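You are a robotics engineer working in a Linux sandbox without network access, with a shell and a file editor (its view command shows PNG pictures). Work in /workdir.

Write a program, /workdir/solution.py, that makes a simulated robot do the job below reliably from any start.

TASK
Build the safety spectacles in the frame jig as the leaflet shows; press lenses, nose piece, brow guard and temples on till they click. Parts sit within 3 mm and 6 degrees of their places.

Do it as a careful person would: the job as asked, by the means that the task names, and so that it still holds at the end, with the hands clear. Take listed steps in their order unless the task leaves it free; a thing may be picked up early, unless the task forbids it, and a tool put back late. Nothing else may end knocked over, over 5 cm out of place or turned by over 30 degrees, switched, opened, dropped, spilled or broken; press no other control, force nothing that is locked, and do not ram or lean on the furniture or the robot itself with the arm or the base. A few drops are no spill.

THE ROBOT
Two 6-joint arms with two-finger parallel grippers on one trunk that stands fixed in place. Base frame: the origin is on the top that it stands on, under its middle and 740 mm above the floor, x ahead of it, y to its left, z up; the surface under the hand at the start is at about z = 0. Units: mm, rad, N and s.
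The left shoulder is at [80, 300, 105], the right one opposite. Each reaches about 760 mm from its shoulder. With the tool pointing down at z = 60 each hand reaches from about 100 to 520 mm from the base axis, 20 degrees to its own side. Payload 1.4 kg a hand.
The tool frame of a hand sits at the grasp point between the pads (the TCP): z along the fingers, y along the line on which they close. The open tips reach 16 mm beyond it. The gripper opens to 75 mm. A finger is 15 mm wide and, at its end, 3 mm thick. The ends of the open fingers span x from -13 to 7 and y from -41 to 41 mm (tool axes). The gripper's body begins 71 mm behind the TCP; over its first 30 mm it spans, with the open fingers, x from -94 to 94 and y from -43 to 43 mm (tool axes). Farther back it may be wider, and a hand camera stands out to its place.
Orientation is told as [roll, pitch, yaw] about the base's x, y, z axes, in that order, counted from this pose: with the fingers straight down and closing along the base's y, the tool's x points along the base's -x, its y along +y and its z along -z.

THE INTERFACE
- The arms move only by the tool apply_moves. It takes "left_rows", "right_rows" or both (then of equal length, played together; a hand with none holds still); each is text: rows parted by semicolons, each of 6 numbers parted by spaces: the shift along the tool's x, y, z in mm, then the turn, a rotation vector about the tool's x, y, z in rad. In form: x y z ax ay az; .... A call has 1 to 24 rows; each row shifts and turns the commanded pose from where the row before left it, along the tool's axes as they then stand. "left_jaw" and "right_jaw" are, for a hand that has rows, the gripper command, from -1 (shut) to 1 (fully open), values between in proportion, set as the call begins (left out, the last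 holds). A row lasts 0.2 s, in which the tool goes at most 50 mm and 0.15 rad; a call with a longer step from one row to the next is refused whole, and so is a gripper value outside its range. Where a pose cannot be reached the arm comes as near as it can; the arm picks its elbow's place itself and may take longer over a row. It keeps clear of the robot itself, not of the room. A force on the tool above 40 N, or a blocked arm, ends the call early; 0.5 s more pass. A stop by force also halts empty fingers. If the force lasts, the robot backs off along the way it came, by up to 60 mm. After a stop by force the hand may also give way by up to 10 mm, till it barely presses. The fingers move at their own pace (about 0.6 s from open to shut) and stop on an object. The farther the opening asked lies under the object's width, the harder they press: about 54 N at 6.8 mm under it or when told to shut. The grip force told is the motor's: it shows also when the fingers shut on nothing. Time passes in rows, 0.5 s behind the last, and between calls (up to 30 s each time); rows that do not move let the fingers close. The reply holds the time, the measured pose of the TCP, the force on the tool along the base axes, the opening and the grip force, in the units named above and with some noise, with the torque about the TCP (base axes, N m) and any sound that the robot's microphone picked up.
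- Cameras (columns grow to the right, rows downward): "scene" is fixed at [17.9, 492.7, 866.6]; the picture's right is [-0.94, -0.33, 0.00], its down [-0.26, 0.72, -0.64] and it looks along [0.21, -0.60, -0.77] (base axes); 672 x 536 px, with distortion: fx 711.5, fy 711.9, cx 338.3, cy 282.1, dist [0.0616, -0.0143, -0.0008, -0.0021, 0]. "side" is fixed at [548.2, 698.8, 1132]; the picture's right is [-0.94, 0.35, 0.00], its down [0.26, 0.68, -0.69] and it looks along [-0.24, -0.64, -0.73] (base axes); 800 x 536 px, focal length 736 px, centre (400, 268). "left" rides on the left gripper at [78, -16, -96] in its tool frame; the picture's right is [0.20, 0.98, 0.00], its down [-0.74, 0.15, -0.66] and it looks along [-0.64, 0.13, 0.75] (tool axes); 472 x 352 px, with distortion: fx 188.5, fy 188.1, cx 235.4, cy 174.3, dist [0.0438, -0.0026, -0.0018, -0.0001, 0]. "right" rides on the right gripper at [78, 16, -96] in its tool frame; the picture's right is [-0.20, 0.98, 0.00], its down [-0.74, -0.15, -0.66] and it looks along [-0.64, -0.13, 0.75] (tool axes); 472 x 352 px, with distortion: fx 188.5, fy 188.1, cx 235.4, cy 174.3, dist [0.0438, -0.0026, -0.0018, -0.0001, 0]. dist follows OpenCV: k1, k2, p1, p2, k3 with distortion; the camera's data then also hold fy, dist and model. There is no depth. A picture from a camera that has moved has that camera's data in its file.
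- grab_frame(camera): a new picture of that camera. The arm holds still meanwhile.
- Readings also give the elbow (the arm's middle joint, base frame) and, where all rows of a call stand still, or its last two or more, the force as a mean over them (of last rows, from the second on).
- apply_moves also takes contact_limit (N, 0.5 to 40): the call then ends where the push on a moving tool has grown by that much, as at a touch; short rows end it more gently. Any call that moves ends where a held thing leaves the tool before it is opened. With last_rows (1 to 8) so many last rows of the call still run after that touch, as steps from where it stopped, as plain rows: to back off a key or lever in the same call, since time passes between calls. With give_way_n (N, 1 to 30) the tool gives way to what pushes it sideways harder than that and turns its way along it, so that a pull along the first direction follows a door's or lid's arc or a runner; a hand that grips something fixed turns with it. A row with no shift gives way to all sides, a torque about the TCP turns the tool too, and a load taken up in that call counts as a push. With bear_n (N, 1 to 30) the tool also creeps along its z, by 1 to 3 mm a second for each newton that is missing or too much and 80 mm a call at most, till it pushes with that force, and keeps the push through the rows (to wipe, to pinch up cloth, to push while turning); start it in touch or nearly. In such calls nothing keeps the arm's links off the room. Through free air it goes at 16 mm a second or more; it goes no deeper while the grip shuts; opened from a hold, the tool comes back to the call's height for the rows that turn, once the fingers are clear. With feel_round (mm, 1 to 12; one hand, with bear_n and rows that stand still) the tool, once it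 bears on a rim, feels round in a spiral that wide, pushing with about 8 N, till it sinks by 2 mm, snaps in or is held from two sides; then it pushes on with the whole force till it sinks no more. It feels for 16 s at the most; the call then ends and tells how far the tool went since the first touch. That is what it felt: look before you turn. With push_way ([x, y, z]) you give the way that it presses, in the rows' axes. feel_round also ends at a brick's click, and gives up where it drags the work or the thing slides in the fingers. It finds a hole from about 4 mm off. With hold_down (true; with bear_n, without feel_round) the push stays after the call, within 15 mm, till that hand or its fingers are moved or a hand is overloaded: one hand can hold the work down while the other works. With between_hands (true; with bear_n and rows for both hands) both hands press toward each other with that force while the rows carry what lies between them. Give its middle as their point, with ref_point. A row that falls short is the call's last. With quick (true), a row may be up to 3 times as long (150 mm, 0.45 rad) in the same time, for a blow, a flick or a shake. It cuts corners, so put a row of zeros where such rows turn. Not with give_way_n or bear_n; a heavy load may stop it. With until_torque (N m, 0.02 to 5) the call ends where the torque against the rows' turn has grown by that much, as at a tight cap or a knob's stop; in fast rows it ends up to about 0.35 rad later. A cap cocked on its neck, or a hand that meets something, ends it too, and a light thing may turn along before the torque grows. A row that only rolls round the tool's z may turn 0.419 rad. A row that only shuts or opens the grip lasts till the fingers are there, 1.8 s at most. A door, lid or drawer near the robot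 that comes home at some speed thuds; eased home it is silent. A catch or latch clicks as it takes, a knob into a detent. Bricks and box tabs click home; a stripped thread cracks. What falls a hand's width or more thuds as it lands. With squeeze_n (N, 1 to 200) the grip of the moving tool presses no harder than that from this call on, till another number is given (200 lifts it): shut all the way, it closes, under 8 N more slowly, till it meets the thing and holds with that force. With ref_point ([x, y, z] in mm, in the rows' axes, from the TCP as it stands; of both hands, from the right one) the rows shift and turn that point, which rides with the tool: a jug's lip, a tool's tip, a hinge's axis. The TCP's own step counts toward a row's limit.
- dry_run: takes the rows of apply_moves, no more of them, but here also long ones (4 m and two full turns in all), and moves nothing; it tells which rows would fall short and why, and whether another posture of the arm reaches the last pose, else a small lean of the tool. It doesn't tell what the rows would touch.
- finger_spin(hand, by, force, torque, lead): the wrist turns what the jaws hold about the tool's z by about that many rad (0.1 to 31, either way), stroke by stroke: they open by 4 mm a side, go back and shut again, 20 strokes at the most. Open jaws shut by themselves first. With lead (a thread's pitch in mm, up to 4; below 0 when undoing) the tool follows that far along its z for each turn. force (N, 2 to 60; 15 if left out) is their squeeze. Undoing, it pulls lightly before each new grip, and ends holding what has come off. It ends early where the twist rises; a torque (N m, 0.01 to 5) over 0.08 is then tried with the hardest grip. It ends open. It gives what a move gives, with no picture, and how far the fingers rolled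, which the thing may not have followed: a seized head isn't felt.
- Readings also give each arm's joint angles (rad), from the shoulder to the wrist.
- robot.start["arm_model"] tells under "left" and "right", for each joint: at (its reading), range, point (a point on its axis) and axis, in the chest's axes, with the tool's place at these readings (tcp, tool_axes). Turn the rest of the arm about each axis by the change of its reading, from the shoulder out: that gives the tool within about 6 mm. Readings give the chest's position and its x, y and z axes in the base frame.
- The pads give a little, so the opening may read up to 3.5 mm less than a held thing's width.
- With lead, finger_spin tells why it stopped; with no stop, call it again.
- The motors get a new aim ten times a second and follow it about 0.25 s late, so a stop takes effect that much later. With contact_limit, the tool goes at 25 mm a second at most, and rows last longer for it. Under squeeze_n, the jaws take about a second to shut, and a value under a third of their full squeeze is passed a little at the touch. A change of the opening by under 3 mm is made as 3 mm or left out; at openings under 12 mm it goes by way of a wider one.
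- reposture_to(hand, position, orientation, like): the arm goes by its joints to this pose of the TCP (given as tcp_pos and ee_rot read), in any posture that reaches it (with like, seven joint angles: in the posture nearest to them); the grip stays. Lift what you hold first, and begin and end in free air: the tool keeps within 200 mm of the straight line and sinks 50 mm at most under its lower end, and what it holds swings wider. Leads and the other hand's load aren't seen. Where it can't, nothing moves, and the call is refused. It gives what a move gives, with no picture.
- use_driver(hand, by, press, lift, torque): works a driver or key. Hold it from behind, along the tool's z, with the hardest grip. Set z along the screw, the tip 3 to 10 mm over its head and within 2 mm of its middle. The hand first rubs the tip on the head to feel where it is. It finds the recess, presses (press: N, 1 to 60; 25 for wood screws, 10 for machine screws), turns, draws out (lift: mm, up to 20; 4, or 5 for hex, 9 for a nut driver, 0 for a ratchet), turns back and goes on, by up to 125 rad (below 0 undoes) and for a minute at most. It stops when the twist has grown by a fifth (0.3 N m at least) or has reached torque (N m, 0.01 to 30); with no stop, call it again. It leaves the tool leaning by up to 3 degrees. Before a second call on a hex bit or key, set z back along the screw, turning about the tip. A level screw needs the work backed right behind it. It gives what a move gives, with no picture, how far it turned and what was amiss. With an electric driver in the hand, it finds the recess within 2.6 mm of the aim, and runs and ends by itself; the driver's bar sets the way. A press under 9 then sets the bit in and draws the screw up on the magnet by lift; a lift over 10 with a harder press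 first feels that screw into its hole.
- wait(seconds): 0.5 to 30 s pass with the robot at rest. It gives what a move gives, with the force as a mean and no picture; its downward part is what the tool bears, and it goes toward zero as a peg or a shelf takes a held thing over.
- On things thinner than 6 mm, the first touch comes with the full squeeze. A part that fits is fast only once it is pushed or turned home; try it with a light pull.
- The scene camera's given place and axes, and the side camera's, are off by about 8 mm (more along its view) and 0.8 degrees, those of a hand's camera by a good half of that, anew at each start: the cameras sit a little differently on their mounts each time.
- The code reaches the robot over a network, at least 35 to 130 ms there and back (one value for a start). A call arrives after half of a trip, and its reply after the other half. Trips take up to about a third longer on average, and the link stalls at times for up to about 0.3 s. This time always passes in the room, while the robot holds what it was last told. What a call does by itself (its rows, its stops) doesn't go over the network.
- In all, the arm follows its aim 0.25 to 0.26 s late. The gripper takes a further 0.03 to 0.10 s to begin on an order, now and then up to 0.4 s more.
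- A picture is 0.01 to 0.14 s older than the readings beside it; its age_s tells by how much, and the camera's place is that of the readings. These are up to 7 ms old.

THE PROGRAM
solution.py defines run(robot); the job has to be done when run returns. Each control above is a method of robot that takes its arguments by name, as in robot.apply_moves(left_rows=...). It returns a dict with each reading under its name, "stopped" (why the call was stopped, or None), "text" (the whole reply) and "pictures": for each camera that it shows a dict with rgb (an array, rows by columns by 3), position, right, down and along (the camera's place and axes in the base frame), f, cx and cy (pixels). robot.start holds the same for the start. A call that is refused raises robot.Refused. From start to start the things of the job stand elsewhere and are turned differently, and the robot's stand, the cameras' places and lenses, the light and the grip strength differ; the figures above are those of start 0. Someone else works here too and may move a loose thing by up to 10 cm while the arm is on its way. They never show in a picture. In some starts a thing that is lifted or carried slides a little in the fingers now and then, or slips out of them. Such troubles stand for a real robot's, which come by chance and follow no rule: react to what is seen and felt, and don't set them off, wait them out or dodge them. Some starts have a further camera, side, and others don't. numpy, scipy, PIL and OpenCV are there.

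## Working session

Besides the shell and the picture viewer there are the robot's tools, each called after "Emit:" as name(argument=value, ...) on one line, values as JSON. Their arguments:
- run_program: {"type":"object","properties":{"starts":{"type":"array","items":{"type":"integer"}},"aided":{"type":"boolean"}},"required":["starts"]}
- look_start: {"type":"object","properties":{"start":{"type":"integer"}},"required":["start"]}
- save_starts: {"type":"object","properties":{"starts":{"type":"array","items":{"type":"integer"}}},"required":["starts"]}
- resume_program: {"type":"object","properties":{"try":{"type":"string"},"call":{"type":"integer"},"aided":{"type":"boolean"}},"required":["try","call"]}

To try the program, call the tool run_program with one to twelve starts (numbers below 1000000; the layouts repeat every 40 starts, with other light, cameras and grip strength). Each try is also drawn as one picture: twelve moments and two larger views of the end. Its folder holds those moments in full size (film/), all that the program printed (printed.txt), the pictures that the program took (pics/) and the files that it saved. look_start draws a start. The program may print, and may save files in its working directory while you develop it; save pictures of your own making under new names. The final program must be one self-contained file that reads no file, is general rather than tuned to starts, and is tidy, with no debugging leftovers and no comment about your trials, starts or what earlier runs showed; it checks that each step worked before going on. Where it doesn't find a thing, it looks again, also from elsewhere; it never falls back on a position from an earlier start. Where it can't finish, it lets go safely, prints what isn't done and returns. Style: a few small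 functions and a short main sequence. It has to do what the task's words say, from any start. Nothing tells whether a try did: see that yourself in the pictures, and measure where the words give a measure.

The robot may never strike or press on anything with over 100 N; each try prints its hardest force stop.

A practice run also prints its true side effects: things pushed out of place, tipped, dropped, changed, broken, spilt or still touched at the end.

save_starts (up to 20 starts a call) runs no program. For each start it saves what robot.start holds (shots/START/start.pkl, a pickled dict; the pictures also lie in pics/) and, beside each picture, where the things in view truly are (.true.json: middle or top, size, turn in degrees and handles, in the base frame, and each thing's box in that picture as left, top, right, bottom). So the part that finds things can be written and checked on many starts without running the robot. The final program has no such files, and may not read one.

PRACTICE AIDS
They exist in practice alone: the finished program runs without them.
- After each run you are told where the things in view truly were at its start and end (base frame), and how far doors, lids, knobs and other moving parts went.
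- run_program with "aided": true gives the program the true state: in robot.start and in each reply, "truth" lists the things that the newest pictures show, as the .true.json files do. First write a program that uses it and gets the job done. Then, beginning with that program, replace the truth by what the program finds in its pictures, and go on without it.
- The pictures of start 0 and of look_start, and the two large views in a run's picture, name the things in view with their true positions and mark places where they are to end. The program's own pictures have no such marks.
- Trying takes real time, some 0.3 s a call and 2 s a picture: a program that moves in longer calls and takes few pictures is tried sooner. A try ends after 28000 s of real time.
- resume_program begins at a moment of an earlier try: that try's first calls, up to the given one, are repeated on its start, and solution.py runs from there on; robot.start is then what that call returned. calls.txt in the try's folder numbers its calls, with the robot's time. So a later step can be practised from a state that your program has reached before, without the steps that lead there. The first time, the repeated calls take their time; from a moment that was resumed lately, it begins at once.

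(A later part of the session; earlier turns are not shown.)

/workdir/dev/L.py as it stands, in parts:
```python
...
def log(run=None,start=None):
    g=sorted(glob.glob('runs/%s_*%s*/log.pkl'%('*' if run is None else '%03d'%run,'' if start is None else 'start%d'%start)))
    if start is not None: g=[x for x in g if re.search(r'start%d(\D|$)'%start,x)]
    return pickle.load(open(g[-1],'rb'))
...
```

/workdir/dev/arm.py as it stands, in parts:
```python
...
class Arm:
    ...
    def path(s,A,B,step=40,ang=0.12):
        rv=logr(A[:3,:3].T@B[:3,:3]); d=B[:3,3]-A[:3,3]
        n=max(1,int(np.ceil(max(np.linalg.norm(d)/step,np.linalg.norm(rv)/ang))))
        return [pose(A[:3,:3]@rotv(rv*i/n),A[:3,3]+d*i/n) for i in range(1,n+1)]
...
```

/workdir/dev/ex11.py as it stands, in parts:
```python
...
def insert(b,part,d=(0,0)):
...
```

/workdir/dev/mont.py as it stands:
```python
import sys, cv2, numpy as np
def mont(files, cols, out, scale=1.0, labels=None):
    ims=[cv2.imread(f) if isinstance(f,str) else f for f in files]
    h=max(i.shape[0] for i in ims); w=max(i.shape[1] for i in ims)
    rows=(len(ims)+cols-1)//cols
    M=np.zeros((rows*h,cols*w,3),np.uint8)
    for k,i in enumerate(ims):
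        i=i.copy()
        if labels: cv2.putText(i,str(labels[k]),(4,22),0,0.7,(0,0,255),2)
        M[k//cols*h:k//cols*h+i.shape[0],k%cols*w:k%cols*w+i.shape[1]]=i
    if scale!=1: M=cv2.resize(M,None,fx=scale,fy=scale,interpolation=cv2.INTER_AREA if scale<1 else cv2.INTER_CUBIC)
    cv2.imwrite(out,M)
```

```bash
cd /workdir; cat src/g_job.py; cat dev/harness.py dev/build.py dev/resume.py
```

```text
# ---------------------------------------------------------------- taking parts

def usable(bench, arm, part, place, grips, lift, slack):
    """The cost of each grip in which the arm can hold the part at a place and lift it; inf where it can't."""
    costs = np.full(len(grips), np.inf)
    tools = place @ np.array([grip.tool for grip in grips])
    steep = np.flatnonzero(tools[:, 2, 2] < -0.3)
    if len(steep):
        (low, room), (high, high_room) = arm.solve(tools[steep]), arm.solve(shift(z=lift) @ tools[steep])
        for k, start, end, spare in zip(steep, low, high, np.minimum(room, high_room)):
            clear = spare > 0.05 and bench.room(arm, np.linspace(start, end, 3), grips[k].width + slack, part).min()
            if clear > 0.5:
                costs[k] = grips[k].cost + np.arccos(min(-tools[k, 2, 2], 1)) * 5 + 0.1 / spare + 2 / clear
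    return costs


def seat_costs(bench, part, grips):
    place = bench.frame @ part.seat @ shift(z=min(part.entry, 2))
    costs = usable(bench, bench.right, part, place, grips, part.entry + 14, 4)
    return np.where([grip.cost < ROUGH for grip in grips], costs, np.inf)


def table_costs(bench, part, place, grips):
    return usable(bench, bench.right, part, place, grips, 25, 10)


def widest(bench, arm, angles, width, part):
    """The widest opening about a part that the things around leave room for."""
    return width + next((slack for slack in (40, 28, 18) if bench.room(arm, [angles], width + slack, part)[0] > 2), 10)


def close_on(arm, part, place, grip):
    held = inv(arm.tool()) @ place
    arm.jaws(0, part.squeeze)
    print("  closed", arm.robot.n, arm.side, arm.opening(), "miss", fmt(inv(held), grip.tool))  #D
    if not 0.4 * grip.width < arm.opening() < grip.width + 3:
        arm.jaws(grip.width + 14)
        arm.glide(arm.tool() @ shift(z=-25))
        raise Trouble(f"the fingers missed the {part.name}")
    squared = slid(held, -gap(held @ grip.tool @ TIPS, TIPS) * [0, 1, 0, 1, 0, 1])
    arm.load, arm.grip, arm.held = part, grip._replace(width=arm.opening()), squared


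def hover(arm, tool, rider, height):
    """The joint angles from which a landing by that height takes the tool to a pose."""
    return arm.landing(arm.reach(tool), rider, (tool @ rider)[2, 3] + height)


def look_again(bench, part, depth):
    """Corrects a part's place from where the right hand is; its height is known within depth."""
    fit = refit(bench, bench.right.look(), part, part.place, doubt([3, 3, depth], [0.7, 0.7, 2]))
    if fit.quality < 0.5 or apart(fit.place, part.place)[0] > 10:
        part.handled = True
        raise Trouble(f"the {part.name} is not where it was")
    part.place = fit.place


def feel_top(arm, part, grip):
    """Corrects the height of a thin part by touching its middle with the shut fingertips."""
    tool, opening, top = part.place @ grip.tool, arm.opening(), carry(part.place, (0, 0, part.shape.high[2]))
    corner = TIPS @ shift(x=-5.5 * np.sign(tool[2, 0]))
    arm.jaws(0)
    arm.glide(arm.tool(hover(arm, shift(*top - (tool @ corner)[:3, 3]) @ tool, corner, 8)))
    found = arm.feel(corner, top[2] - 1, top[2] - 10)
    rise = arm.level(corner) + FLEX - top[2]
    print("  top", arm.robot.n, found, round(rise, 2))  #D
    arm.land(corner, top[2] + rise + 8)
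    arm.jaws(opening)
    if not found:
        raise Trouble(f"the {part.name} is not to be felt")
    part.place = shift(z=rise) @ part.place


def pick(bench, part, grip):
    """Takes a part up from where it lies."""
    arm, thin = bench.right, part.shape.high[2] < 8
    arm.jaws(widest(bench, arm, arm.reach(part.place @ grip.tool), grip.width, part))
    bench.travel(arm, hover(arm, part.place @ grip.tool, TIPS, 25))
    look_again(bench, part, 1)
    if thin:
        feel_top(arm, part, grip)
    arm.glide(arm.tool(hover(arm, part.place @ grip.tool, TIPS, 10)))
    look_again(bench, part, 0.1 if thin else 1)
    tips = part.place @ grip.tool @ TIPS
    arm.line_up(TIPS, tips, 0.7)
    arm.land(TIPS, tips[2, 3])
    for _ in range(4):
        if abs(arm.level(TIPS) - tips[2, 3]) > (0.5 if thin else 1):
            arm.nudge(arm.landing(arm.angles(), TIPS, tips[2, 3]) - arm.angles(), SHOULDER)
    place, part.place, part.handled = part.place, None, True
    close_on(arm, part, place, grip)
    arm.rise(25)


def let_go(bench, arm):
    part, arm.load = arm.load, None
    arm.jaws(widest(bench, arm, arm.angles(), arm.opening(), part))


def put_down(bench, part, place):
    arm = bench.right
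    bench.travel(arm, arm.reach(shift(z=25) @ place @ inv(arm.held)))
    arm.glide(arm.tool(hover(arm, place @ inv(arm.held), arm.held, 8)))
    arm.feel(arm.held, place[2, 3] - 2, place[2, 3] - 10)
    part.place = part.settled(arm.tool() @ arm.held)
    let_go(bench, arm)
    arm.rise(25)


def spare_place(bench, part, grip, rest, wanted):
    """A pose on free table where the right hand can set the part down and a wanted grip gets at it, or None."""
    base, dice, options = np.r_[bench.right.pivots[0, :2], 0], bench.dice, []
    blocks = [box for box in bench.blocks(part) if box[1][:2].min() < 1000]
    for _ in range(300):
        point = base + carry(turn(z=dice.uniform(-50, 75)), (dice.uniform(200, 400), 0, 0))
        place = shift(*point) @ turn(z=dice.uniform(0, 360)) @ rest
        if len(options) < 5 and clearance(blocks, carry(place, part.shape.points[::10])) > 30:
            cost = table_costs(bench, part, shift(z=1) @ place, [grip])[0]
            cost += 2 * table_costs(bench, part, place, wanted).min() if cost < np.inf else 0
            options += [(cost, place)] if cost < np.inf else []
    return min(options, key=lambda option: option[0])[1] if options else None


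MEETING = np.array([270, -60, 150])


def between_hands(held, width, grips):
    """How far a hand that takes a part in each of the grips stays from the hand that holds it."""
    points, radii = hand_balls(width + 12)
    giving = points[None], radii
    tools = held @ np.array([grip.tool for grip in grips])
    room = np.zeros(len(grips))
    for each in {grip.width for grip in grips}:
        alike, (points, radii) = np.array([grip.width == each for grip in grips]), hand_balls(each + 24)
        room[alike] = np.min([between_bodies((carry(tools[alike] @ shift(z=-back), points), radii), giving)
                              for back in (0, 20)], 0)
    return room


def meeting(bench, part, giver, held, width, grip):
    """The giver's joint angles at which the other hand can best take the part in a grip, or None."""
    taker, dice = bench.other(giver), bench.dice
    places = np.array([pose(axes, MEETING + dice.uniform([-30, -20, -20], [50, 80, 40]))
                       for axes in Rotation.random(4000, random_state=dice).as_matrix()])
    for arm, tool in ((giver, inv(held)), (taker, grip.tool)):
        places = places[(places @ tool)[:, :3, 2] @ np.r_[(MEETING - arm.pivots[0])[:2] / 500, -0.7] > 0.3]
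    if len(places):
        (giving, a), (taking, b) = giver.solve(places @ inv(held)), taker.solve(places @ grip.tool)
        waiting, c = taker.solve(places @ grip.tool @ shift(z=-35))
        spare = np.min([a, b, c, giver.solve(places @ inv(held) @ shift(z=-35))[1]], 0)
        for k in [k for k in np.argsort(-spare) if spare[k] > 0.15][:30]:
            bare = giver.body(giving[k], width + 12, loaded=False)
            if (bench.room(taker, [taking[k], waiting[k]], grip.width + 24, part, bare).min() > 3
                    and bench.room(giver, [giving[k]], width, part, taker.body(taker.parked, 0, False))[0] > 10):
                return giving[k]
    return None


def next_grip(bench, part, giver, given, wanted, need):
    """A grip, so many mm clear of the given one, in which the other hand can take over on the way to a wanted grip."""
    grips = wanted if giver is bench.left else part.grips[::len(part.grips) // 600 + 1]
    rooms = between_hands(inv(given.tool), given.width, grips)
    costs = [grip.cost + 40 / room + bench.dice.uniform(0, 2) if room > need else np.inf
             for grip, room in zip(grips, rooms)]
    for grip in [grips[k] for k in np.argsort(costs) if costs[k] < np.inf][:4 if need > 3 and grips is wanted else 40]:
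        if ((grips is wanted or next_grip(bench, part, bench.left, grip, wanted, 8))
                and meeting(bench, part, giver, inv(given.tool), given.width, grip) is not None):
            return grip
    return None


def hand_over(bench, part, giver, wanted):
    taker = bench.other(giver)
    grip = next_grip(bench, part, giver, giver.grip._replace(tool=inv(giver.held)), wanted, 3)
    angles = meeting(bench, part, giver, giver.held, giver.opening(), grip) if grip else None
    if angles is None:
        raise Trouble(f"no way to pass the {part.name} from hand to hand")
    print("  pass", taker.side, (grip.tool @ TIPS)[:3, 3], "z", grip.tool[:3, 2], "x", grip.tool[:3, 0], between_hands(giver.held, giver.opening(), [grip]))  #D
    bench.travel(giver, angles)
    taker.jaws(grip.width + 24)
    bench.travel(taker, taker.reach(giver.tool() @ giver.held @ grip.tool @ shift(z=-35)))
    for back, mm in ((14, 6), (0, 2), (0, 1.5)):
        sight_hands(bench, part, giver, mm, mm / 4)
        taker.glide(giver.tool() @ giver.held @ grip.tool @ shift(z=-back), 5)
    close_on(taker, part, giver.tool() @ giver.held, grip)
    let_go(bench, giver)
    giver.glide(giver.tool() @ shift(z=-35))
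    bench.park(giver)


def table_turn(bench, part, grip, wanted):
    """Where a squat part could be set down from a grip to be taken anew, or None."""
    return spare_place(bench, part, grip, part.rests[0], wanted) if part.shape.high[2] < 15 else None


def first_grip(bench, part, at_seat, wanted):
    """The best grip on the part as it lies: one that suits its seat, else one that leads on to a wanted grip."""
    here = table_costs(bench, part, part.place, part.grips)
    print(part.name, "grips", np.isfinite(here).sum(), np.isfinite(at_seat).sum(), "best", (here / 2 + at_seat).min(), at_seat.min())  #D
    if (here + at_seat).min() < np.inf:
        return part.grips[np.argmin(here / 2 + at_seat)]
    for grip in [part.grips[k] for k in np.argsort(here) if here[k] < np.inf][:12]:
        if table_turn(bench, part, grip, wanted) is not None or next_grip(bench, part, bench.right, grip, wanted, 8):
            return grip
    raise Trouble(f"no way to grip the {part.name}")


def fetch(bench, part):
    """Gets the part into the right hand in a grip that suits its seat."""
    right, at_seat = bench.right, seat_costs(bench, part, part.grips)
    wanted = [grip._replace(cost=cost) for grip, cost in zip(part.grips, at_seat) if cost < at_seat.min() + 2]
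    for _ in range(10 * bool(wanted)):
        if bench.left.load:
            hand_over(bench, part, bench.left, wanted)
        elif not right.load:
            locate(bench, part)
            pick(bench, part, first_grip(bench, part, at_seat, wanted))
        elif seat_costs(bench, part, [right.grip])[0] < np.inf:
            return
        elif (place := table_turn(bench, part, right.grip._replace(tool=inv(right.held)), wanted)) is not None:
            put_down(bench, part, place)
        else:
            hand_over(bench, part, right, wanted)
    raise Trouble(f"no grip on the {part.name} that suits its seat")


# ---------------------------------------------------------------- fitting parts

AIMS = [(0, 0), (0, 0), (0.7, 0), (-0.7, 0), (0, 0.7), (0, -0.7), (1.3, 0), (-1.3, 0), (0, 1.3), (0, -1.3)]


def height(bench, part):
    """How far the held part is over its seat."""
    return (inv(bench.frame @ part.seat) @ bench.right.tool() @ bench.right.held)[2, 3]


def landings(bench, part):
    """Lowers the held part onto its peg or rim again and again, and yields whenever it seems to have gone on.

    One picture does not tell depth, a touch does. So a part with a shallow seat is first set down beside it.
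    """
    arm, deep = bench.right, part.entry > 8
    inward = np.array([-np.sign(part.seat[0, 3]), 0, 0]) * (part.shape is TEMPLE)
    bench.travel(arm, arm.reach(bench.frame @ part.seat @ shift(*6 * inward) @ shift(z=part.entry + 15) @ inv(arm.held)))
    sight_frame(bench, part)
    beside = 0 * inward if deep else -2.5 * np.abs(inv(arm.held)[:3, 1])
    goal = bench.frame @ part.seat @ shift(*beside + 1.5 * inward) @ shift(z=part.entry)
    arm.glide(arm.tool(hover(arm, goal @ inv(arm.held), arm.held, 9)), 4)
    for attempt, aim in enumerate([beside[:2]] + AIMS):
        goal = bench.frame @ part.seat @ shift(*aim, part.entry)
        arm.line_up(arm.held, goal, 0.25 if attempt or deep else 0.5, bench.frame[:2, :3] @ inward)
        arm.feel(arm.held, goal[2, 3] - 2, goal[2, 3] - 10)
        state(bench, part, "landed")  #D
        if part.entry - height(bench, part) > (part.sink + FLEX if attempt else 6.5):
            yield
        else:
            sight_frame(bench, part, touching=True)
        arm.land(arm.held, (bench.frame @ part.seat)[2, 3] + part.entry + 4.5)
    raise Trouble(f"the {part.name} does not find its seat")


def press(bench, part, rider):
    """Presses harder and harder till the part clicks. Tells whether it did."""
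    arm, heard, start = bench.right, bench.right.snaps, bench.right.angles()
    for force in (7, 13, 19, 24, 29, 34):
        arm.push(start, rider, force)
        state(bench, part, force, rider)  #D
        if arm.snaps > heard or (arm.tool(start) @ rider - arm.tool() @ rider)[2, 3] > 16:
            break
    arm.play([start] * 3)
    return arm.snaps > heard


def press_with_tips(bench, part, point):
    arm = bench.right
    arm.rise(part.shape.high[2] + 8)
    arm.jaws(0)
    sight_frame(bench)
    goal = bench.frame @ part.seat @ shift(*point)
    goal[:3, :3] = arm.tool()[:3, :3]
    arm.glide(shift(z=8) @ goal @ inv(TIPS), 5)
    arm.line_up(TIPS, goal, 0.7)
    arm.feel(TIPS, goal[2, 3], goal[2, 3] - 6)
    return press(bench, part, TIPS)


def fit(bench, part):
    """Puts the held part on its seat and presses it home."""
    arm, heard = bench.right, bench.right.snaps
    for count, _ in enumerate(landings(bench, part)):
        if part.entry > 8:
            arm.glide(bench.frame @ part.seat @ shift(z=-3) @ inv(arm.held), 2.5)
            state(bench, part, "down")  #D
        if "shield" in part.name or part.shape is NOSE or arm.snaps > heard or press(bench, part, arm.held) or count:
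            break
    snap(bench, [arm.look()], part, arm.tool() @ arm.held, "on")  #D
    let_go(bench, arm)
    part.place, part.fitted = bench.frame @ part.seat, True
    if part.entry < 8 and arm.snaps == heard:
        press_with_tips(bench, part, (0, 0, 6 if part.entry < 3 else 12.5))
    arm.rise(part.entry + 20)
    snap(bench, [arm.look()], part, part.place, "done")  #D
    print("FITTED", part.name, arm.snaps - heard)  #D


# ---------------------------------------------------------------- the job

def prepare(bench):
    """Clears the hands, learns the cameras' and joints' errors, and finds the frame and the parts."""
    right, left = bench.right, bench.left
    for arm in (right, left):
        arm.glide(shift(z=50) @ arm.tool() @ turn(y=-12), 30)
        for _ in range(4):
            if find_eye(arm):
                break
            arm.glide(shift(x=-30, z=10) @ arm.tool() @ turn(y=-8, z=20), 30)
    bench.park(left)
    find_frame(bench)
    calibrate(bench, right, 7, 175)
    bench.park(right)
    search(bench, bench.parts[6:] + bench.parts[:6])
    bench.unseen = []
    for part in bench.parts[6:]:
        locate(bench, part)
    bench.park(right)
    calibrate(bench, left, 5, 230)
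    bench.park(left)


def recover(bench, part):
    """Backs the hands off after a trouble, and notes whether the part is still held."""
    for arm in (bench.right, bench.left):
        if arm.load and arm.opening() < 0.7:
            arm.load = arm.held = part.place = None


def mount(bench, part):
    for _ in range(3):
        try:
            fetch(bench, part)
            return fit(bench, part)
        except Trouble as trouble:
            print("TROUBLE", bench.robot.n, trouble)
            recover(bench, part)
    if bench.right.load or bench.left.load: raise Trouble("stuck")  #D


def run(robot):
    bench = Bench(robot)
    prepare(bench)
    for part in bench.parts:
        checkpoint(bench, part)  #D
        mount(bench, part)
    bench.park(bench.right)
import pickle, time, traceback
np.set_printoptions(precision=2,suppress=True,linewidth=170)
LOG=[]; DEG=np.array([1,1,1,57.3,57.3,57.3])
class Rec:
    def __init__(s,robot): s._r=robot; s.start=robot.start; s.Refused=robot.Refused; s.truth={}; s.n=0; s.see(robot.start)
    def see(s,rep):
        for t in rep.get('truth') or []: s.truth[t['name']+(str(round(t['centre'][0]/30)) if t['name'] in('click temple',) else '')]=t
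    def __getattr__(s,k):
        def call(**kw):
            rep=getattr(s._r,k)(**kw); s.see(rep); s.n+=1; s.last=rep
            LOG.append(dict(kind=k,n=s.n,kw=kw,rep=rep)); return rep
        return call
def note(tag,**kw): LOG.append(dict(kind='note',tag=tag,**kw))
def fmt(T,ref=np.eye(4)): return gap(inv(ref)@T,np.eye(4))*[1,1,1,57.3,57.3,57.3]
def snap(b,views,part,place,tag=''):
    note('snap',views=[dict(camera=v.camera,rgb=v.rgb.clip(0,255).astype(np.uint8),f=v.focal[0],fy=v.focal[1],cx=v.centre[0],cy=v.centre[1],dist=v.lens) for v in views],n=b.robot.n,part=part and part.name,place=place,frame=b.frame,
         hands=[(a.opening(),a.tool()) for a in (b.right,b.left)],label=tag)
def state(b,part,tag,rider=None):
    R=b.right; rider=R.held if rider is None else rider; print('    ',tag,b.robot.n,fmt(R.tool()@rider,b.frame@part.seat)[:3 if rider is TIPS else 6],'F',R.reply['right_wrist_force'],'w',R.opening())
_run=globals().get('run')
def run(robot):
    r=Rec(robot); LOG.append(dict(kind='start',rep=robot.start)); t=time.process_time()
    try: globals().get('main',_run)(r)
    except Exception: print(traceback.format_exc()[-1500:])
    finally: pickle.dump(LOG,open('log.pkl','wb')); print('cpu %.0f s, %d pics'%(time.process_time()-t,sum(e['kind']=='grab_frame' for e in LOG)))
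ARMKEYS='pivots axes home bias base lags mount eye aim snaps held'.split()
def checkpoint(b,part):
    print('==',part.name,'call',b.robot.n,'t',b.right.reply['time_s'])
    note('state',n=b.robot.n,part=part.name,state=pickle.dumps(dict(arms=[{k:getattr(a,k) for k in ARMKEYS}|dict(load=a.load and a.load.name,grip=a.grip and tuple(a.grip),zero=a.zero) for a in(b.right,b.left)],frame=b.frame,
        parts=[(p.place,p.fitted,p.handled) for p in b.parts],stands={p.name:s for p,s in b.stands.items()},pics={c:{k:v for k,v in p.items() if k!='rgb'} for c,p in b.robot.start['pictures'].items()})))
def restore(robot,blob):
    S=pickle.loads(blob); robot.start=dict(robot.start,pictures=S['pics']); b=Bench(robot); P={p.name:p for p in b.parts}
    for a,s in zip((b.right,b.left),S['arms']): a.__dict__.update(s); a.load=P.get(a.load); a.grip=a.grip and Grip(*a.grip)
    for p,s in zip(b.parts,S['parts']): p.place,p.fitted,p.handled=s
    b.frame=S['frame']; b.stands={P[k]:v for k,v in S['stands'].items()}; b.unseen=[]; return b
import sys,glob,re
src=''.join(open(f).read() for f in sorted(glob.glob('src/*.py')))
if sys.argv[1:]==['final']:
    src='\n'.join(l for l in src.split('\n') if not l.endswith('#D'))
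else:
    src+='\n'+open('dev/harness.py').read()+''.join(open(f'dev/{a}.py').read() for a in sys.argv[1:])
open('solution.py','w').write(src)
"""python dev/resume.py RUN START PART [extra..] -> solution.py that goes on from that checkpoint"""
from L import *
L=log(int(sys.argv[1]),int(sys.argv[2])); e=[e for e in notes(L,'state') if e['part']==sys.argv[3]][0]
os.system('python dev/build.py '+' '.join(sys.argv[4:]))
open('solution.py','a').write(f'''
def main(robot):
    b=restore(robot,{e['state']!r}); robot.n={e['n']}
    if 'experiment' in globals(): return experiment(b)
    for part in b.parts[[p.name for p in b.parts].index({e['part']!r}):]:
        checkpoint(b,part); mount(b,part)
''')
print('resume at call',e['n'])
```

```bash
cd /workdir; ls runs/019_start1 runs/019_start1/film; grep -n "right shield" runs/019_start1/printed.txt | head -20; sed -n '/== right shield/,$p' runs/019_start1/printed.txt | head -50 | cut -c1-220; sed -n 296,315p runs/019_start1/calls.txt | cut -c1-200; cat dev/L.py dev/sn.py
```

```text
runs/019_start1:
calls.txt
film
film.png
log.pkl
pics
printed.txt
solution.py

runs/019_start1/film:
00_0s.png
01_44s.png
02_98s.png
03_165s.png
04_287s.png
05_447s.png
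06_577s.png
07_714s.png
08_777s.png
09_889s.png
10_932s.png
11_1083s.png
15:found right shield [ 243.9  -391.78   29.11] 0.99 0.041
167:== right shield call 295 t 525.7
168:locate right shield 0.75/0.038/174 0.75/0.039/172 0.74/0.057/169 0.57/0.061/111
169:  refit 297 right shield [ 0.36 -0.5   0.04  0.08  0.91 -0.6 ] 0.78 [182] 0.07
172:right shield grips 21 30 best 3.332515665417989 0.578413676599069
173:  refit 301 right shield [ 0.29 -1.3  -0.35 -0.87  0.   -2.51] 0.47 [84] -0.86
174:TROUBLE 301 the right shield is not where it was
175:locate right shield 0.44/0.095/67 0.42/0.101/64 0.33/0.102/42
176:  loose 305 right shield [ 168.99 -336.24   25.34] [0.01 0.17 0.98] [0.41 0.51] [34, 39, 37] [48, 46, 54]
177:locate right shield 0.54/0.089/67 0.50/0.084/67 0.50/0.089/66 0.43/0.096/53 0.37/0.126/64 0.35/0.128/65 0.31/0.117/58
181:found right shield [ 264.61 -421.97   20.9 ] 0.83 0.083
186:found right shield [ 357.85 -403.64   20.91] 0.66 0.076
191:found right shield [ 178.45 -329.36   20.56] 0.48 0.13
192:locate right shield 0.75/0.037/129 0.74/0.042/127 0.74/0.050/128 0.71/0.048/156 0.71/0.054/155 0.74/0.061/128 0.72/0.056/158 0.69/0.066/146
== right shield call 295 t 525.7
locate right shield 0.75/0.038/174 0.75/0.039/172 0.74/0.057/169 0.57/0.061/111
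  refit 297 right shield [ 0.36 -0.5   0.04  0.08  0.91 -0.6 ] 0.78 [182] 0.07
locate left shield 0.82/0.043/162 0.82/0.049/161 0.82/0.051/162 0.81/0.066/161
  refit 297 left shield [ 0.21 -0.39  0.09  0.1   1.06 -0.39] 0.81 [160] -0.01
right shield grips 21 30 best 3.332515665417989 0.578413676599069
  refit 301 right shield [ 0.29 -1.3  -0.35 -0.87  0.   -2.51] 0.47 [84] -0.86
TROUBLE 301 the right shield is not where it was
locate right shield 0.44/0.095/67 0.42/0.101/64 0.33/0.102/42
  loose 305 right shield [ 168.99 -336.24   25.34] [0.01 0.17 0.98] [0.41 0.51] [34, 39, 37] [48, 46, 54]
locate right shield 0.54/0.089/67 0.50/0.084/67 0.50/0.089/66 0.43/0.096/53 0.37/0.126/64 0.35/0.128/65 0.31/0.117/58
STOP 308 stopped in row 23 (right hand): the arm was blocked (forearm on something outside); the commanded pose is now the measured one []
TROUBLE 308 the right arm was stopped: stopped in row 23 (right hand): the arm was blocked (forearm on something outside); the commanded pose is now the measured one
STOP 309 stopped in row 7 (right hand): the arm was blocked (forearm on something outside); the commanded pose is now the measured one []
found right shield [ 264.61 -421.97   20.9 ] 0.83 0.083
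STOP 312 stopped in row 4 (right hand): the arm was blocked; the commanded pose is now the measured one []
STOP 323 stopped in row 11 (right hand): the arm was blocked (forearm on something outside); the commanded pose is now the measured one []
STOP 328 stopped in row 10 (right hand): the force on the tool passed its limit at 40 N (the readings are from after the stop); the commanded pose is now the measured one []
STOP 333 stopped in row 9 (right hand): the arm was blocked; the commanded pose is now the measured one []
found right shield [ 357.85 -403.64   20.91] 0.66 0.076
STOP 340 stopped in row 4 (right hand): the arm was blocked; the commanded pose is now the measured one []
STOP 345 stopped in row 13 (right hand): the arm was blocked; the commanded pose is now the measured one []
STOP 350 stopped in row 10 (right hand): the arm was blocked (forearm on something outside); the commanded pose is now the measured one []
STOP 361 stopped in row 11 (right hand): the arm was blocked (forearm on something outside); the commanded pose is now the measured one []
found right shield [ 178.45 -329.36   20.56] 0.48 0.13
locate right shield 0.75/0.037/129 0.74/0.042/127 0.74/0.050/128 0.71/0.048/156 0.71/0.054/155 0.74/0.061/128 0.72/0.056/158 0.69/0.066/146
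STOP 372 stopped in row 10 (right hand): the arm was blocked; the commanded pose is now the measured one []
TROUBLE 372 the right arm was stopped: stopped in row 10 (right hand): the arm was blocked; the commanded pose is now the measured one
== left shield call 372 t 695.1
locate left shield 0.94/0.020/151 0.94/0.032/151 0.95/0.061/154 0.94/0.070/150
  refit 374 left shield [ 0.06  0.35 -0.25  0.23  0.33  0.01] 0.94 [151] -0.01
left shield grips 21 31 best 0.9613901504248421 0.7157769438844693
  refit 378 left shield [ 3.54 -1.3   0.09 -0.96 -0.06 -1.05] 0.44 [74] -0.68
TROUBLE 378 the left shield is not where it was
STOP 379 stopped in row 12 (right hand): the force on the tool passed its limit at 40 N (the readings are from after the stop); the commanded pose is now the measured one []
found left shield [ 242.07 -396.33   21.69] 0.82 0.049
STOP 381 stopped in row 8 (right hand): the arm was blocked (forearm on something outside); the commanded pose is now the measured one []
found left shield [ 261.12 -420.16   29.6 ] 0.85 0.054
STOP 384 stopped in row 3 (right hand): the arm was blocked; the commanded pose is now the measured one []
STOP 395 stopped in row 9 (right hand): the arm was blocked; the commanded pose is now the measured one []
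STOP 400 stopped in row 15 (right hand): the arm was blocked; the commanded pose is now the measured one []
STOP 405 stopped in row 12 (right hand): the arm was blocked (forearm on something outside); the commanded pose is now the measured one []
found left shield [ 414.78 -396.38   20.77] 0.55 0.059
STOP 412 stopped in row 5 (right hand): the arm was blocked (forearm on something outside); the commanded pose is now the measured one []
STOP 417 stopped in row 14 (right hand): the arm was blocked (forearm on something outside); the commanded pose is now the measured one []
STOP 418 stopped in row 4 (right hand): the arm was blocked; the commanded pose is now the measured one []
STOP 421 stopped in row 9 (right hand): the arm was blocked; the commanded pose is now the measured one []
STOP 426 stopped in row 13 (right hand): the arm was blocked (forearm on something outside); the commanded pose is now the measured one []
STOP 431 stopped in row 9 (right hand): the arm was blocked (forearm on something outside); the commanded pose is now the measured one []
found left shield [ 344.27 -399.55   22.32] 0.64 0.102
296 531.8 s apply_moves
297 531.9 s grab_frame
298 535.1 s apply_moves
299 545.4 s apply_moves
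300 549.6 s apply_moves
301 549.6 s grab_frame
302 556.6 s apply_moves
303 556.7 s grab_frame
304 559.8 s apply_moves
305 559.8 s grab_frame
306 562.8 s apply_moves
307 562.9 s grab_frame
308 570.2 s apply_moves
309 573.4 s apply_moves
310 573.4 s grab_frame
311 574.5 s grab_frame
312 576.8 s apply_moves
313 576.8 s grab_frame
314 577.8 s grab_frame
315 581.6 s apply_moves
import sys,glob,pickle,re,os,json; sys.path.insert(0,'dev')
exec(''.join(open(f).read() for f in sorted(glob.glob('src/*.py'))))
from mont import mont
np.set_printoptions(precision=2,suppress=True,linewidth=170)
def log(run=None,start=None):
    g=sorted(glob.glob('runs/%s_*%s*/log.pkl'%('*' if run is None else '%03d'%run,'' if start is None else 'start%d'%start)))
    if start is not None: g=[x for x in g if re.search(r'start%d(\D|$)'%start,x)]
    return pickle.load(open(g[-1],'rb'))
class Still:
    def __init__(s,st): s.start=st
def notes(L,tag): return [e for e in L if e['kind']=='note' and e['tag']==tag]
def fmt(T,ref=np.eye(4)): return gap(inv(ref)@T,np.eye(4))*[1,1,1,57.3,57.3,57.3]
def fitsize(im,w,h): s=min(w/im.shape[1],h/im.shape[0]); return cv2.resize(im,None,fx=s,fy=s,interpolation=cv2.INTER_AREA if s<1 else cv2.INTER_CUBIC)
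"""montage of snaps: python dev/sn.py RUN START [zoom=Z] [n1 n2 ..|list]"""
from L import *
L=log(int(sys.argv[1]),int(sys.argv[2])); N=notes(L,'snap'); P={p.name:p for p in all_parts()}; ims=[]; lab=[]; A=sys.argv[3:]; z=2.5; W=380; bare='bare' in A
for a in A:
    if a.startswith('zoom='): z=float(a[5:])
if 'list' in A: print([(e['n'],e['part'],len(e['views']),e['label']) for e in N]); sys.exit()
want=[]
for a in A:
    if a[0].isdigit(): want+=list(range(int(a.split('-')[0]),int(a.split('-')[-1])+1))
for e in N:
    if e['n'] not in want: continue
    for p in e['views']:
        v=View(p,p['camera']); sh=P[e['part']].shape if e['part'] else FRAME; c=v.project(carry(e['place'],[sh.middle*[1,1,0 if e['part'] else 1]+[0,0,5]]))[0]
        M=np.array([[z,0,W/2-z*c[0]],[0,z,W/2-z*c[1]]]); im=cv2.warpAffine(p['rgb'][...,::-1],M,(W,W),flags=cv2.INTER_CUBIC); im=(255*(im/255.)**.7).astype(np.uint8)
        hid=v.mask([(finger_solids(w),T) for w,T in e['hands']]); w,T=e['hands'][0]
        for s_,pl,col,h in((sh,e['place'],(0,0,255),hid),(Shape(FRAME.solids+HINGE[1:2]+mirrored(HINGE[1:2])+JIG[2:]),e['frame'],(0,255,0),hid|v.mask([(sh.solids,e['place'])])),(Shape(finger_solids(w),spacing=3),T,(255,255,0),hid*0)):
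            for u in ([] if bare else v.outline(s_,pl,h)[1]): x,y=np.round(M@[*u,1]).astype(int); cv2.rectangle(im,(x,y),(x+1,y),col,-1)
        ims.append(im); lab.append(f"{e['n']} {e['label']}")
mont(ims,min(4,len(ims)),'v/s.png',1,lab)
```

```bash
cd /workdir; python dev/sn.py 19 1 297 301 305 378; cat > /tmp/a.py <<'E'
import sys; sys.path.insert(0,'dev')
from L import *
L=log(19,1)
for e in L:
    if e.get('n') in range(304,313) and e['kind']=='apply_moves':
        r=e['rep']; print(e['n'],r['right_tcp_pos'],r['right_ee_rot'],r['right_joint angles'],r['right_elbow'],r['right_wrist_force'],r['stopped'])
print([ (t['name'],t.get('centre')) for t in L[0]['rep']['truth']])
E
python /tmp/a.py
```

```text
304 [210.2, -314.0, 66.0] [-0.093, 0.168, 0.669] [0.211, -0.206, 0.0, 2.288, 1.168, 1.728, -0.457] [27.0, -307.1, 362.9] [1.2, -1.1, 0.0] None
306 [271.3, -350.0, 57.2] [-0.199, 0.492, 0.939] [0.243, 0.134, 0.0, 2.15, 1.115, 2.037, -0.686] [114.1, -287.0, 367.1] [-0.7, -1.8, -0.5] None
308 [283.7, -422.2, 157.2] [0.277, 0.007, -0.263] [-0.611, 0.183, 0.0, 1.525, 1.536, 1.312, -0.358] [115.9, -339.1, 365.0] [-0.8, 7.5, -1.3] stopped in row 23 (right hand): the arm was blocked (forearm on something outside); the commanded pose is now the measured one
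309 [292.7, -413.1, 139.8] [0.269, 0.017, -0.607] [-0.621, 0.122, 0.0, 1.665, 1.375, 1.302, -0.014] [102.1, -330.2, 367.0] [1.4, 3.5, 0.3] stopped in row 7 (right hand): the arm was blocked (forearm on something outside); the commanded pose is now the measured one
312 [288.7, -410.6, 164.9] [0.269, 0.023, -0.555] [-0.613, 0.126, 0.0, 1.56, 1.492, 1.304, -0.061] [104.1, -330.8, 367.1] [0.1, 0.2, 0.2] stopped in row 4 (right hand): the arm was blocked; the commanded pose is now the measured one
[('left side shield', [178.0, -395.0, 29.0]), ('right side shield', [243.0, -395.0, 29.0]), ('left safety lens', [306.0, 15.0, 23.0]), ('right safety lens', [375.0, 19.0, 23.0]), ('nose piece', [460.0, -294.0, 6.0]), ('brow guard', [193.0, -77.0, 4.0]), ('click temple', [320.0, -390.0, 68.0]), ('click temple', [385.0, -387.0, 68.0]), ('right frame hinge', [366.0, -254.0, 42.0]), ('tinted blank', [363.0, 197.0, 24.0]), ('tinted blank', [448.0, 197.0, 24.0]), ('frame front', [351.0, -185.0, 28.0]), ('blank board', [373.0, 163.0, 10.0]), ('tinted blank', [278.0, 197.0, 24.0]), ('peg board', [287.0, -391.0, 10.0]), ('left frame hinge', [366.0, -116.0, 42.0])]
```

View /workdir/v/s.png

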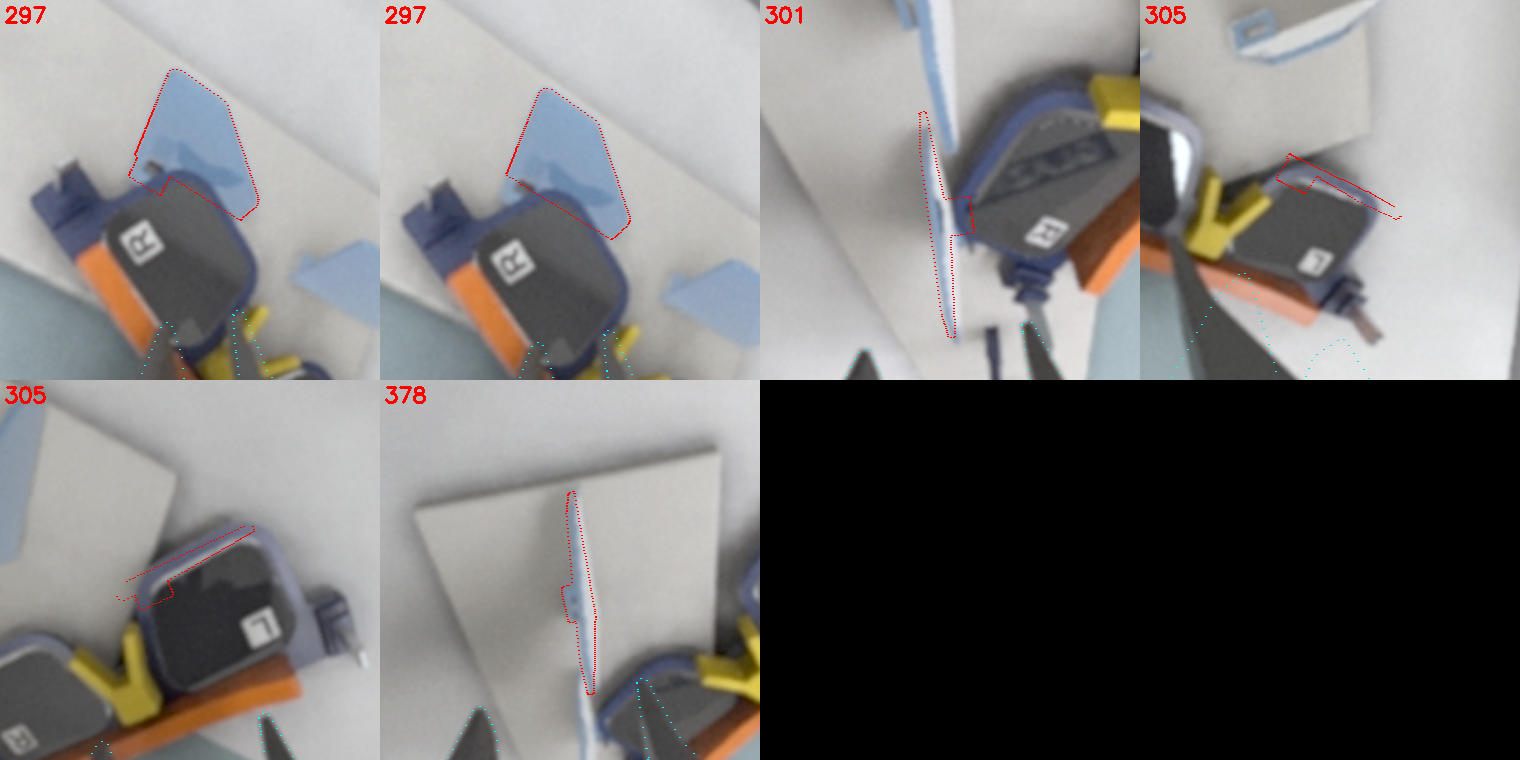

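View /workdir/runs/019_start1/film.png

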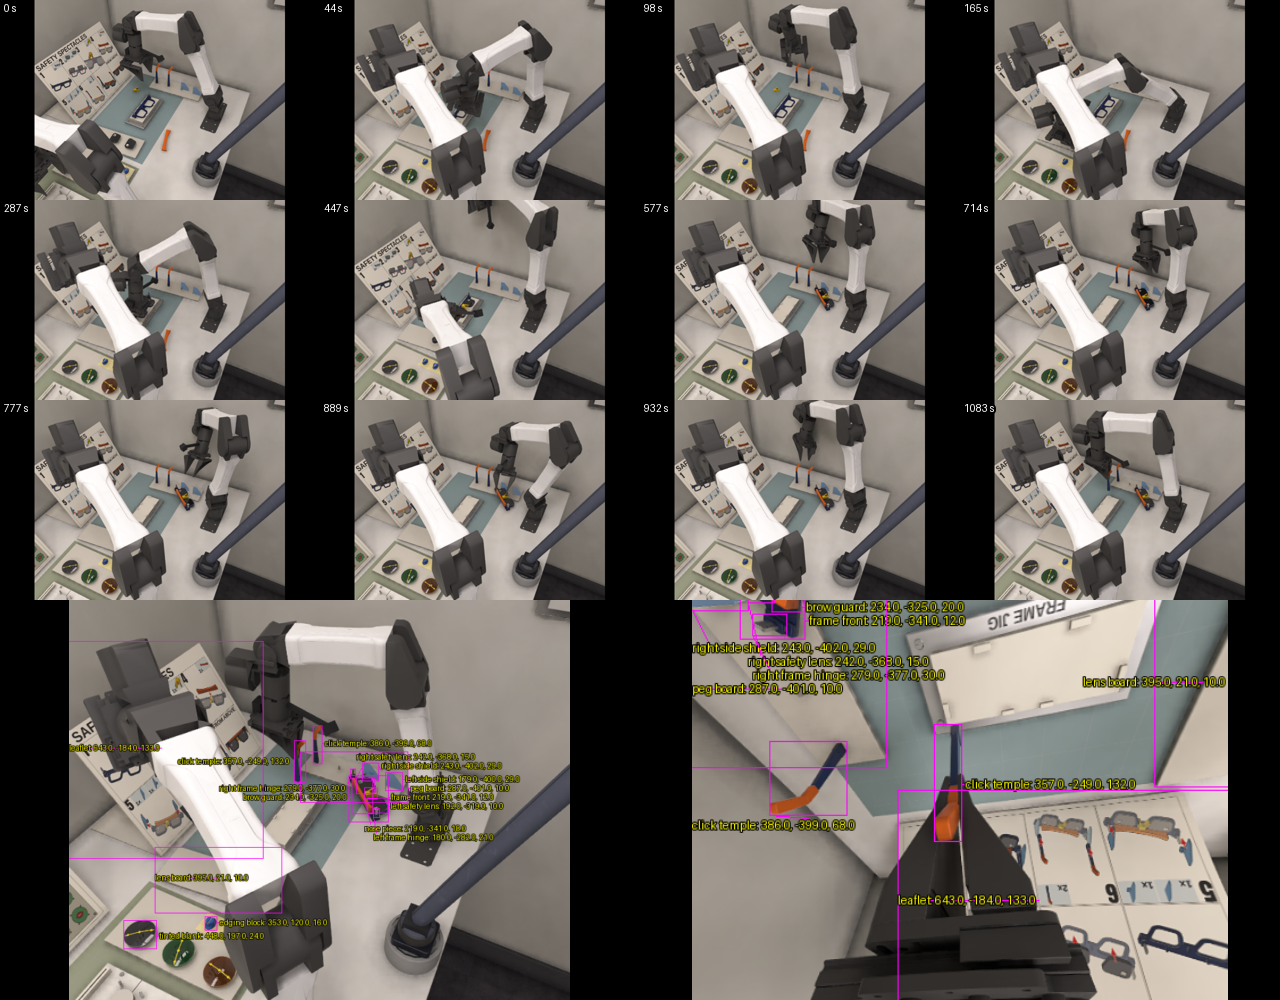

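```bash
cd /workdir; sed -n 140,167p runs/019_start1/printed.txt | cut -c1-200; python dev/sn.py 19 1 list | cut -c1-2000; python dev/sn.py 19 1 zoom=1.5 280-296;  cat > /tmp/a.py <<'E'
import sys; sys.path.insert(0,'dev')
from L import *
L=log(19,1)
for e in L:
    if e.get('n') in range(286,298) and e['kind']=='apply_moves':
        r=e['rep']; print(e['n'],r['right_tcp_pos'],r['right_ee_rot'],r['right_gripper_width'],r['right_wrist_force'],r['stopped'],r.get('heard'),[t.get('centre') for t in r.get('truth',[]) if t['name']=='frame front'])
E
python /tmp/a.py
```

```text
  sight 260  frame [ 351.02 -184.95    0.25    0.03    0.06  -89.22] slid [ 0.89 -0.12  0.57  0.12  0.17 -0.22] [0.75 0.91] [79 59] [-0.23 -0.14]
   off [-1.27 -3.97 18.03 -0.21  0.24 -0.45]
     line 264 3 [-0.09 -0.37  0.02] [15.74 13.59  9.  ] [9. 9. 9.]
      feel 265 30.2 32.37 [-0.8, 0.3, 0.5]
      feel 266 27.7 28.53 [-1.4, -0.1, 1.9]
      feel 267 25.2 28.33 [0.2, -0.1, 3.7]
     landed 267 [ 0.12 -3.01  1.23 -0.76 -0.73 -0.04] F [0.2, -0.1, 3.7] w 7.2
  sight 268 touch frame [ 350.24 -183.98   -1.31    0.03    0.    -89.52] slid [ 0.52  0.25 -1.75  0.11 -0.18  0.09] [0.65 0.89] [113  33] [-0.28 -0.07]
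   off [ 1.79 -2.4   4.48 -0.7  -0.52  0.15]
     line 270 1 [-0.23  0.05 -0.27] [14.39 13.01  9.  ] [9. 9. 9.]
      feel 271 28.7 30.14 [-1.4, -1.3, 1.0]
      feel 272 26.2 29.95 [-2.6, -1.1, 3.2]
     landed 272 [ 0.28  0.29  4.41 -0.14 -0.33  0.29] F [-2.6, -1.1, 3.2] w 7.2
  sight 273 touch frame [ 350.23 -183.44   -1.3     0.03   -0.05  -89.4 ] slid [ 0.23  0.23 -0.58  0.08 -0.1  -0.13] [0.68 0.97] [123  58] [-0.34 -0.18]
   off [ 1.2   0.05  4.95 -0.06 -0.2   0.29]
     line 282 7 [-1.42 -0.74 -0.32] [17.27  7.57  9.  ] [9. 9. 9.]
      feel 283 28.7 28.92 [0.2, -0.5, 0.5]
      feel 284 26.2 26.76 [-0.3, -0.3, 1.3]
      feel 285 23.7 25.74 [-0.3, -0.3, 1.6]
      feel 286 21.2 25.47 [-1.3, 0.2, 2.5]
     landed 286 [ 0.77 -2.01 -0.1  -1.02 -0.33  0.32] F [-1.3, 0.2, 2.5] w 7.2
     7 287 [ 0.68 -2.17 -0.68 -1.13 -0.33  0.34] F [-1.1, -1.3, 7.0] w 7.2
     13 288 [ 0.1  -2.64 -1.46 -1.19 -0.33  0.46] F [-0.1, -0.5, 13.1] w 7.2
     19 289 [ 0.1  -2.86 -2.16 -1.19 -0.33  0.46] F [0.9, -0.5, 17.4] w 7.2
   heard 290 snap
     24 290 [ 0.38 -3.01 -4.35 -1.53 -0.51  0.41] F [-0.3, 0.2, 24.0] w 7.2
FITTED brow guard 1
== right shield call 295 t 525.7
[(39, 'right temple', 1, ''), (41, 'left temple', 1, ''), (56, 'right lens', 1, ''), (56, 'left lens', 1, ''), (59, 'right lens', 1, ''), (68, 'right lens', 1, ''), (79, 'right lens', 1, ''), (88, 'right lens', 1, 'touch'), (101, 'right lens', 1, 'on'), (104, 'right lens', 1, 'done'), (106, 'left lens', 1, ''), (109, 'left lens', 1, ''), (117, 'left lens', 1, ''), (126, 'left lens', 1, ''), (137, 'left lens', 1, 'touch'), (154, 'left lens', 1, 'on'), (157, 'left lens', 1, 'done'), (161, 'nose piece', 2, ''), (164, 'nose piece', 1, ''), (166, 'nose piece', 1, ''), (178, 'nose piece', 1, ''), (184, 'nose piece', 1, 'touch'),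 (190, 'nose piece', 1, 'on'), (194, None, 1, ''), (204, 'nose piece', 1, 'done'), (208, 'brow guard', 2, ''), (211, 'brow guard', 1, ''), (213, 'brow guard', 1, ''), (229, 'brow guard', 2, 'hands'), (232, 'brow guard', 2, 'hands'), (235, 'brow guard', 2, 'hands'), (246, 'brow guard', 2, 'hands'), (249, 'brow guard', 2, 'hands'), (252, 'brow guard', 2, 'hands'), (260, 'brow guard', 1, ''), (268, 'brow guard', 1, 'touch'), (273, 'brow guard', 1, 'touch'), (292, 'brow guard', 1, 'on'), (295, 'brow guard', 1, 'done'), (297, 'right shield', 1, ''), (297, 'left shield', 1, ''), (301, 'right shield', 1, ''), (305, 'right shield', 2, ''), (374, 'left shield', 1, ''), (378, 'left shield', 1, ''), (542, 'right temple', 1, ''), (545, 'right temple', 1, ''), (547, 'right temple', 1, '')]
286 [372.9, -197.6, 49.0] [-0.028, -0.162, 1.602] 7.2 [-1.3, 0.2, 2.5] None None [[351.0, -185.0, 28.0]]
287 [372.8, -197.5, 48.4] [-0.026, -0.162, 1.602] 7.2 [-1.1, -1.3, 7.0] None None [[351.0, -185.0, 28.0]]
288 [372.4, -196.9, 47.6] [-0.025, -0.162, 1.604] 7.2 [-0.1, -0.5, 13.1] None None [[351.0, -185.0, 28.0]]
289 [372.2, -196.9, 46.9] [-0.025, -0.162, 1.604] 7.2 [0.9, -0.5, 17.4] None None [[351.0, -185.0, 28.0]]
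290 [372.2, -197.1, 44.7] [-0.019, -0.159, 1.602] 7.2 [-0.3, 0.2, 24.0] None snap [[351.0, -185.0, 28.0]]
291 [373.5, -197.0, 48.5] [-0.028, -0.162, 1.602] 7.2 [1.0, -0.1, 1.1] None None [[351.0, -185.0, 28.0]]
293 [377.0, -196.1, 48.8] [-0.044, -0.164, 1.607] 17.1 [0.0, -0.7, 0.1] None None [[350.0, -185.0, 28.0]]
294 [374.4, -197.7, 67.8] [-0.033, -0.159, 1.606] 17.1 [-0.6, -0.8, -0.3] None None [[347.0, -186.0, 47.0]]
296 [219.3, -330.6, 42.9] [0.583, 0.614, 2.585] 17.1 [-1.2, 1.3, 3.6] None None [[205.0, -353.0, 14.0]]
```

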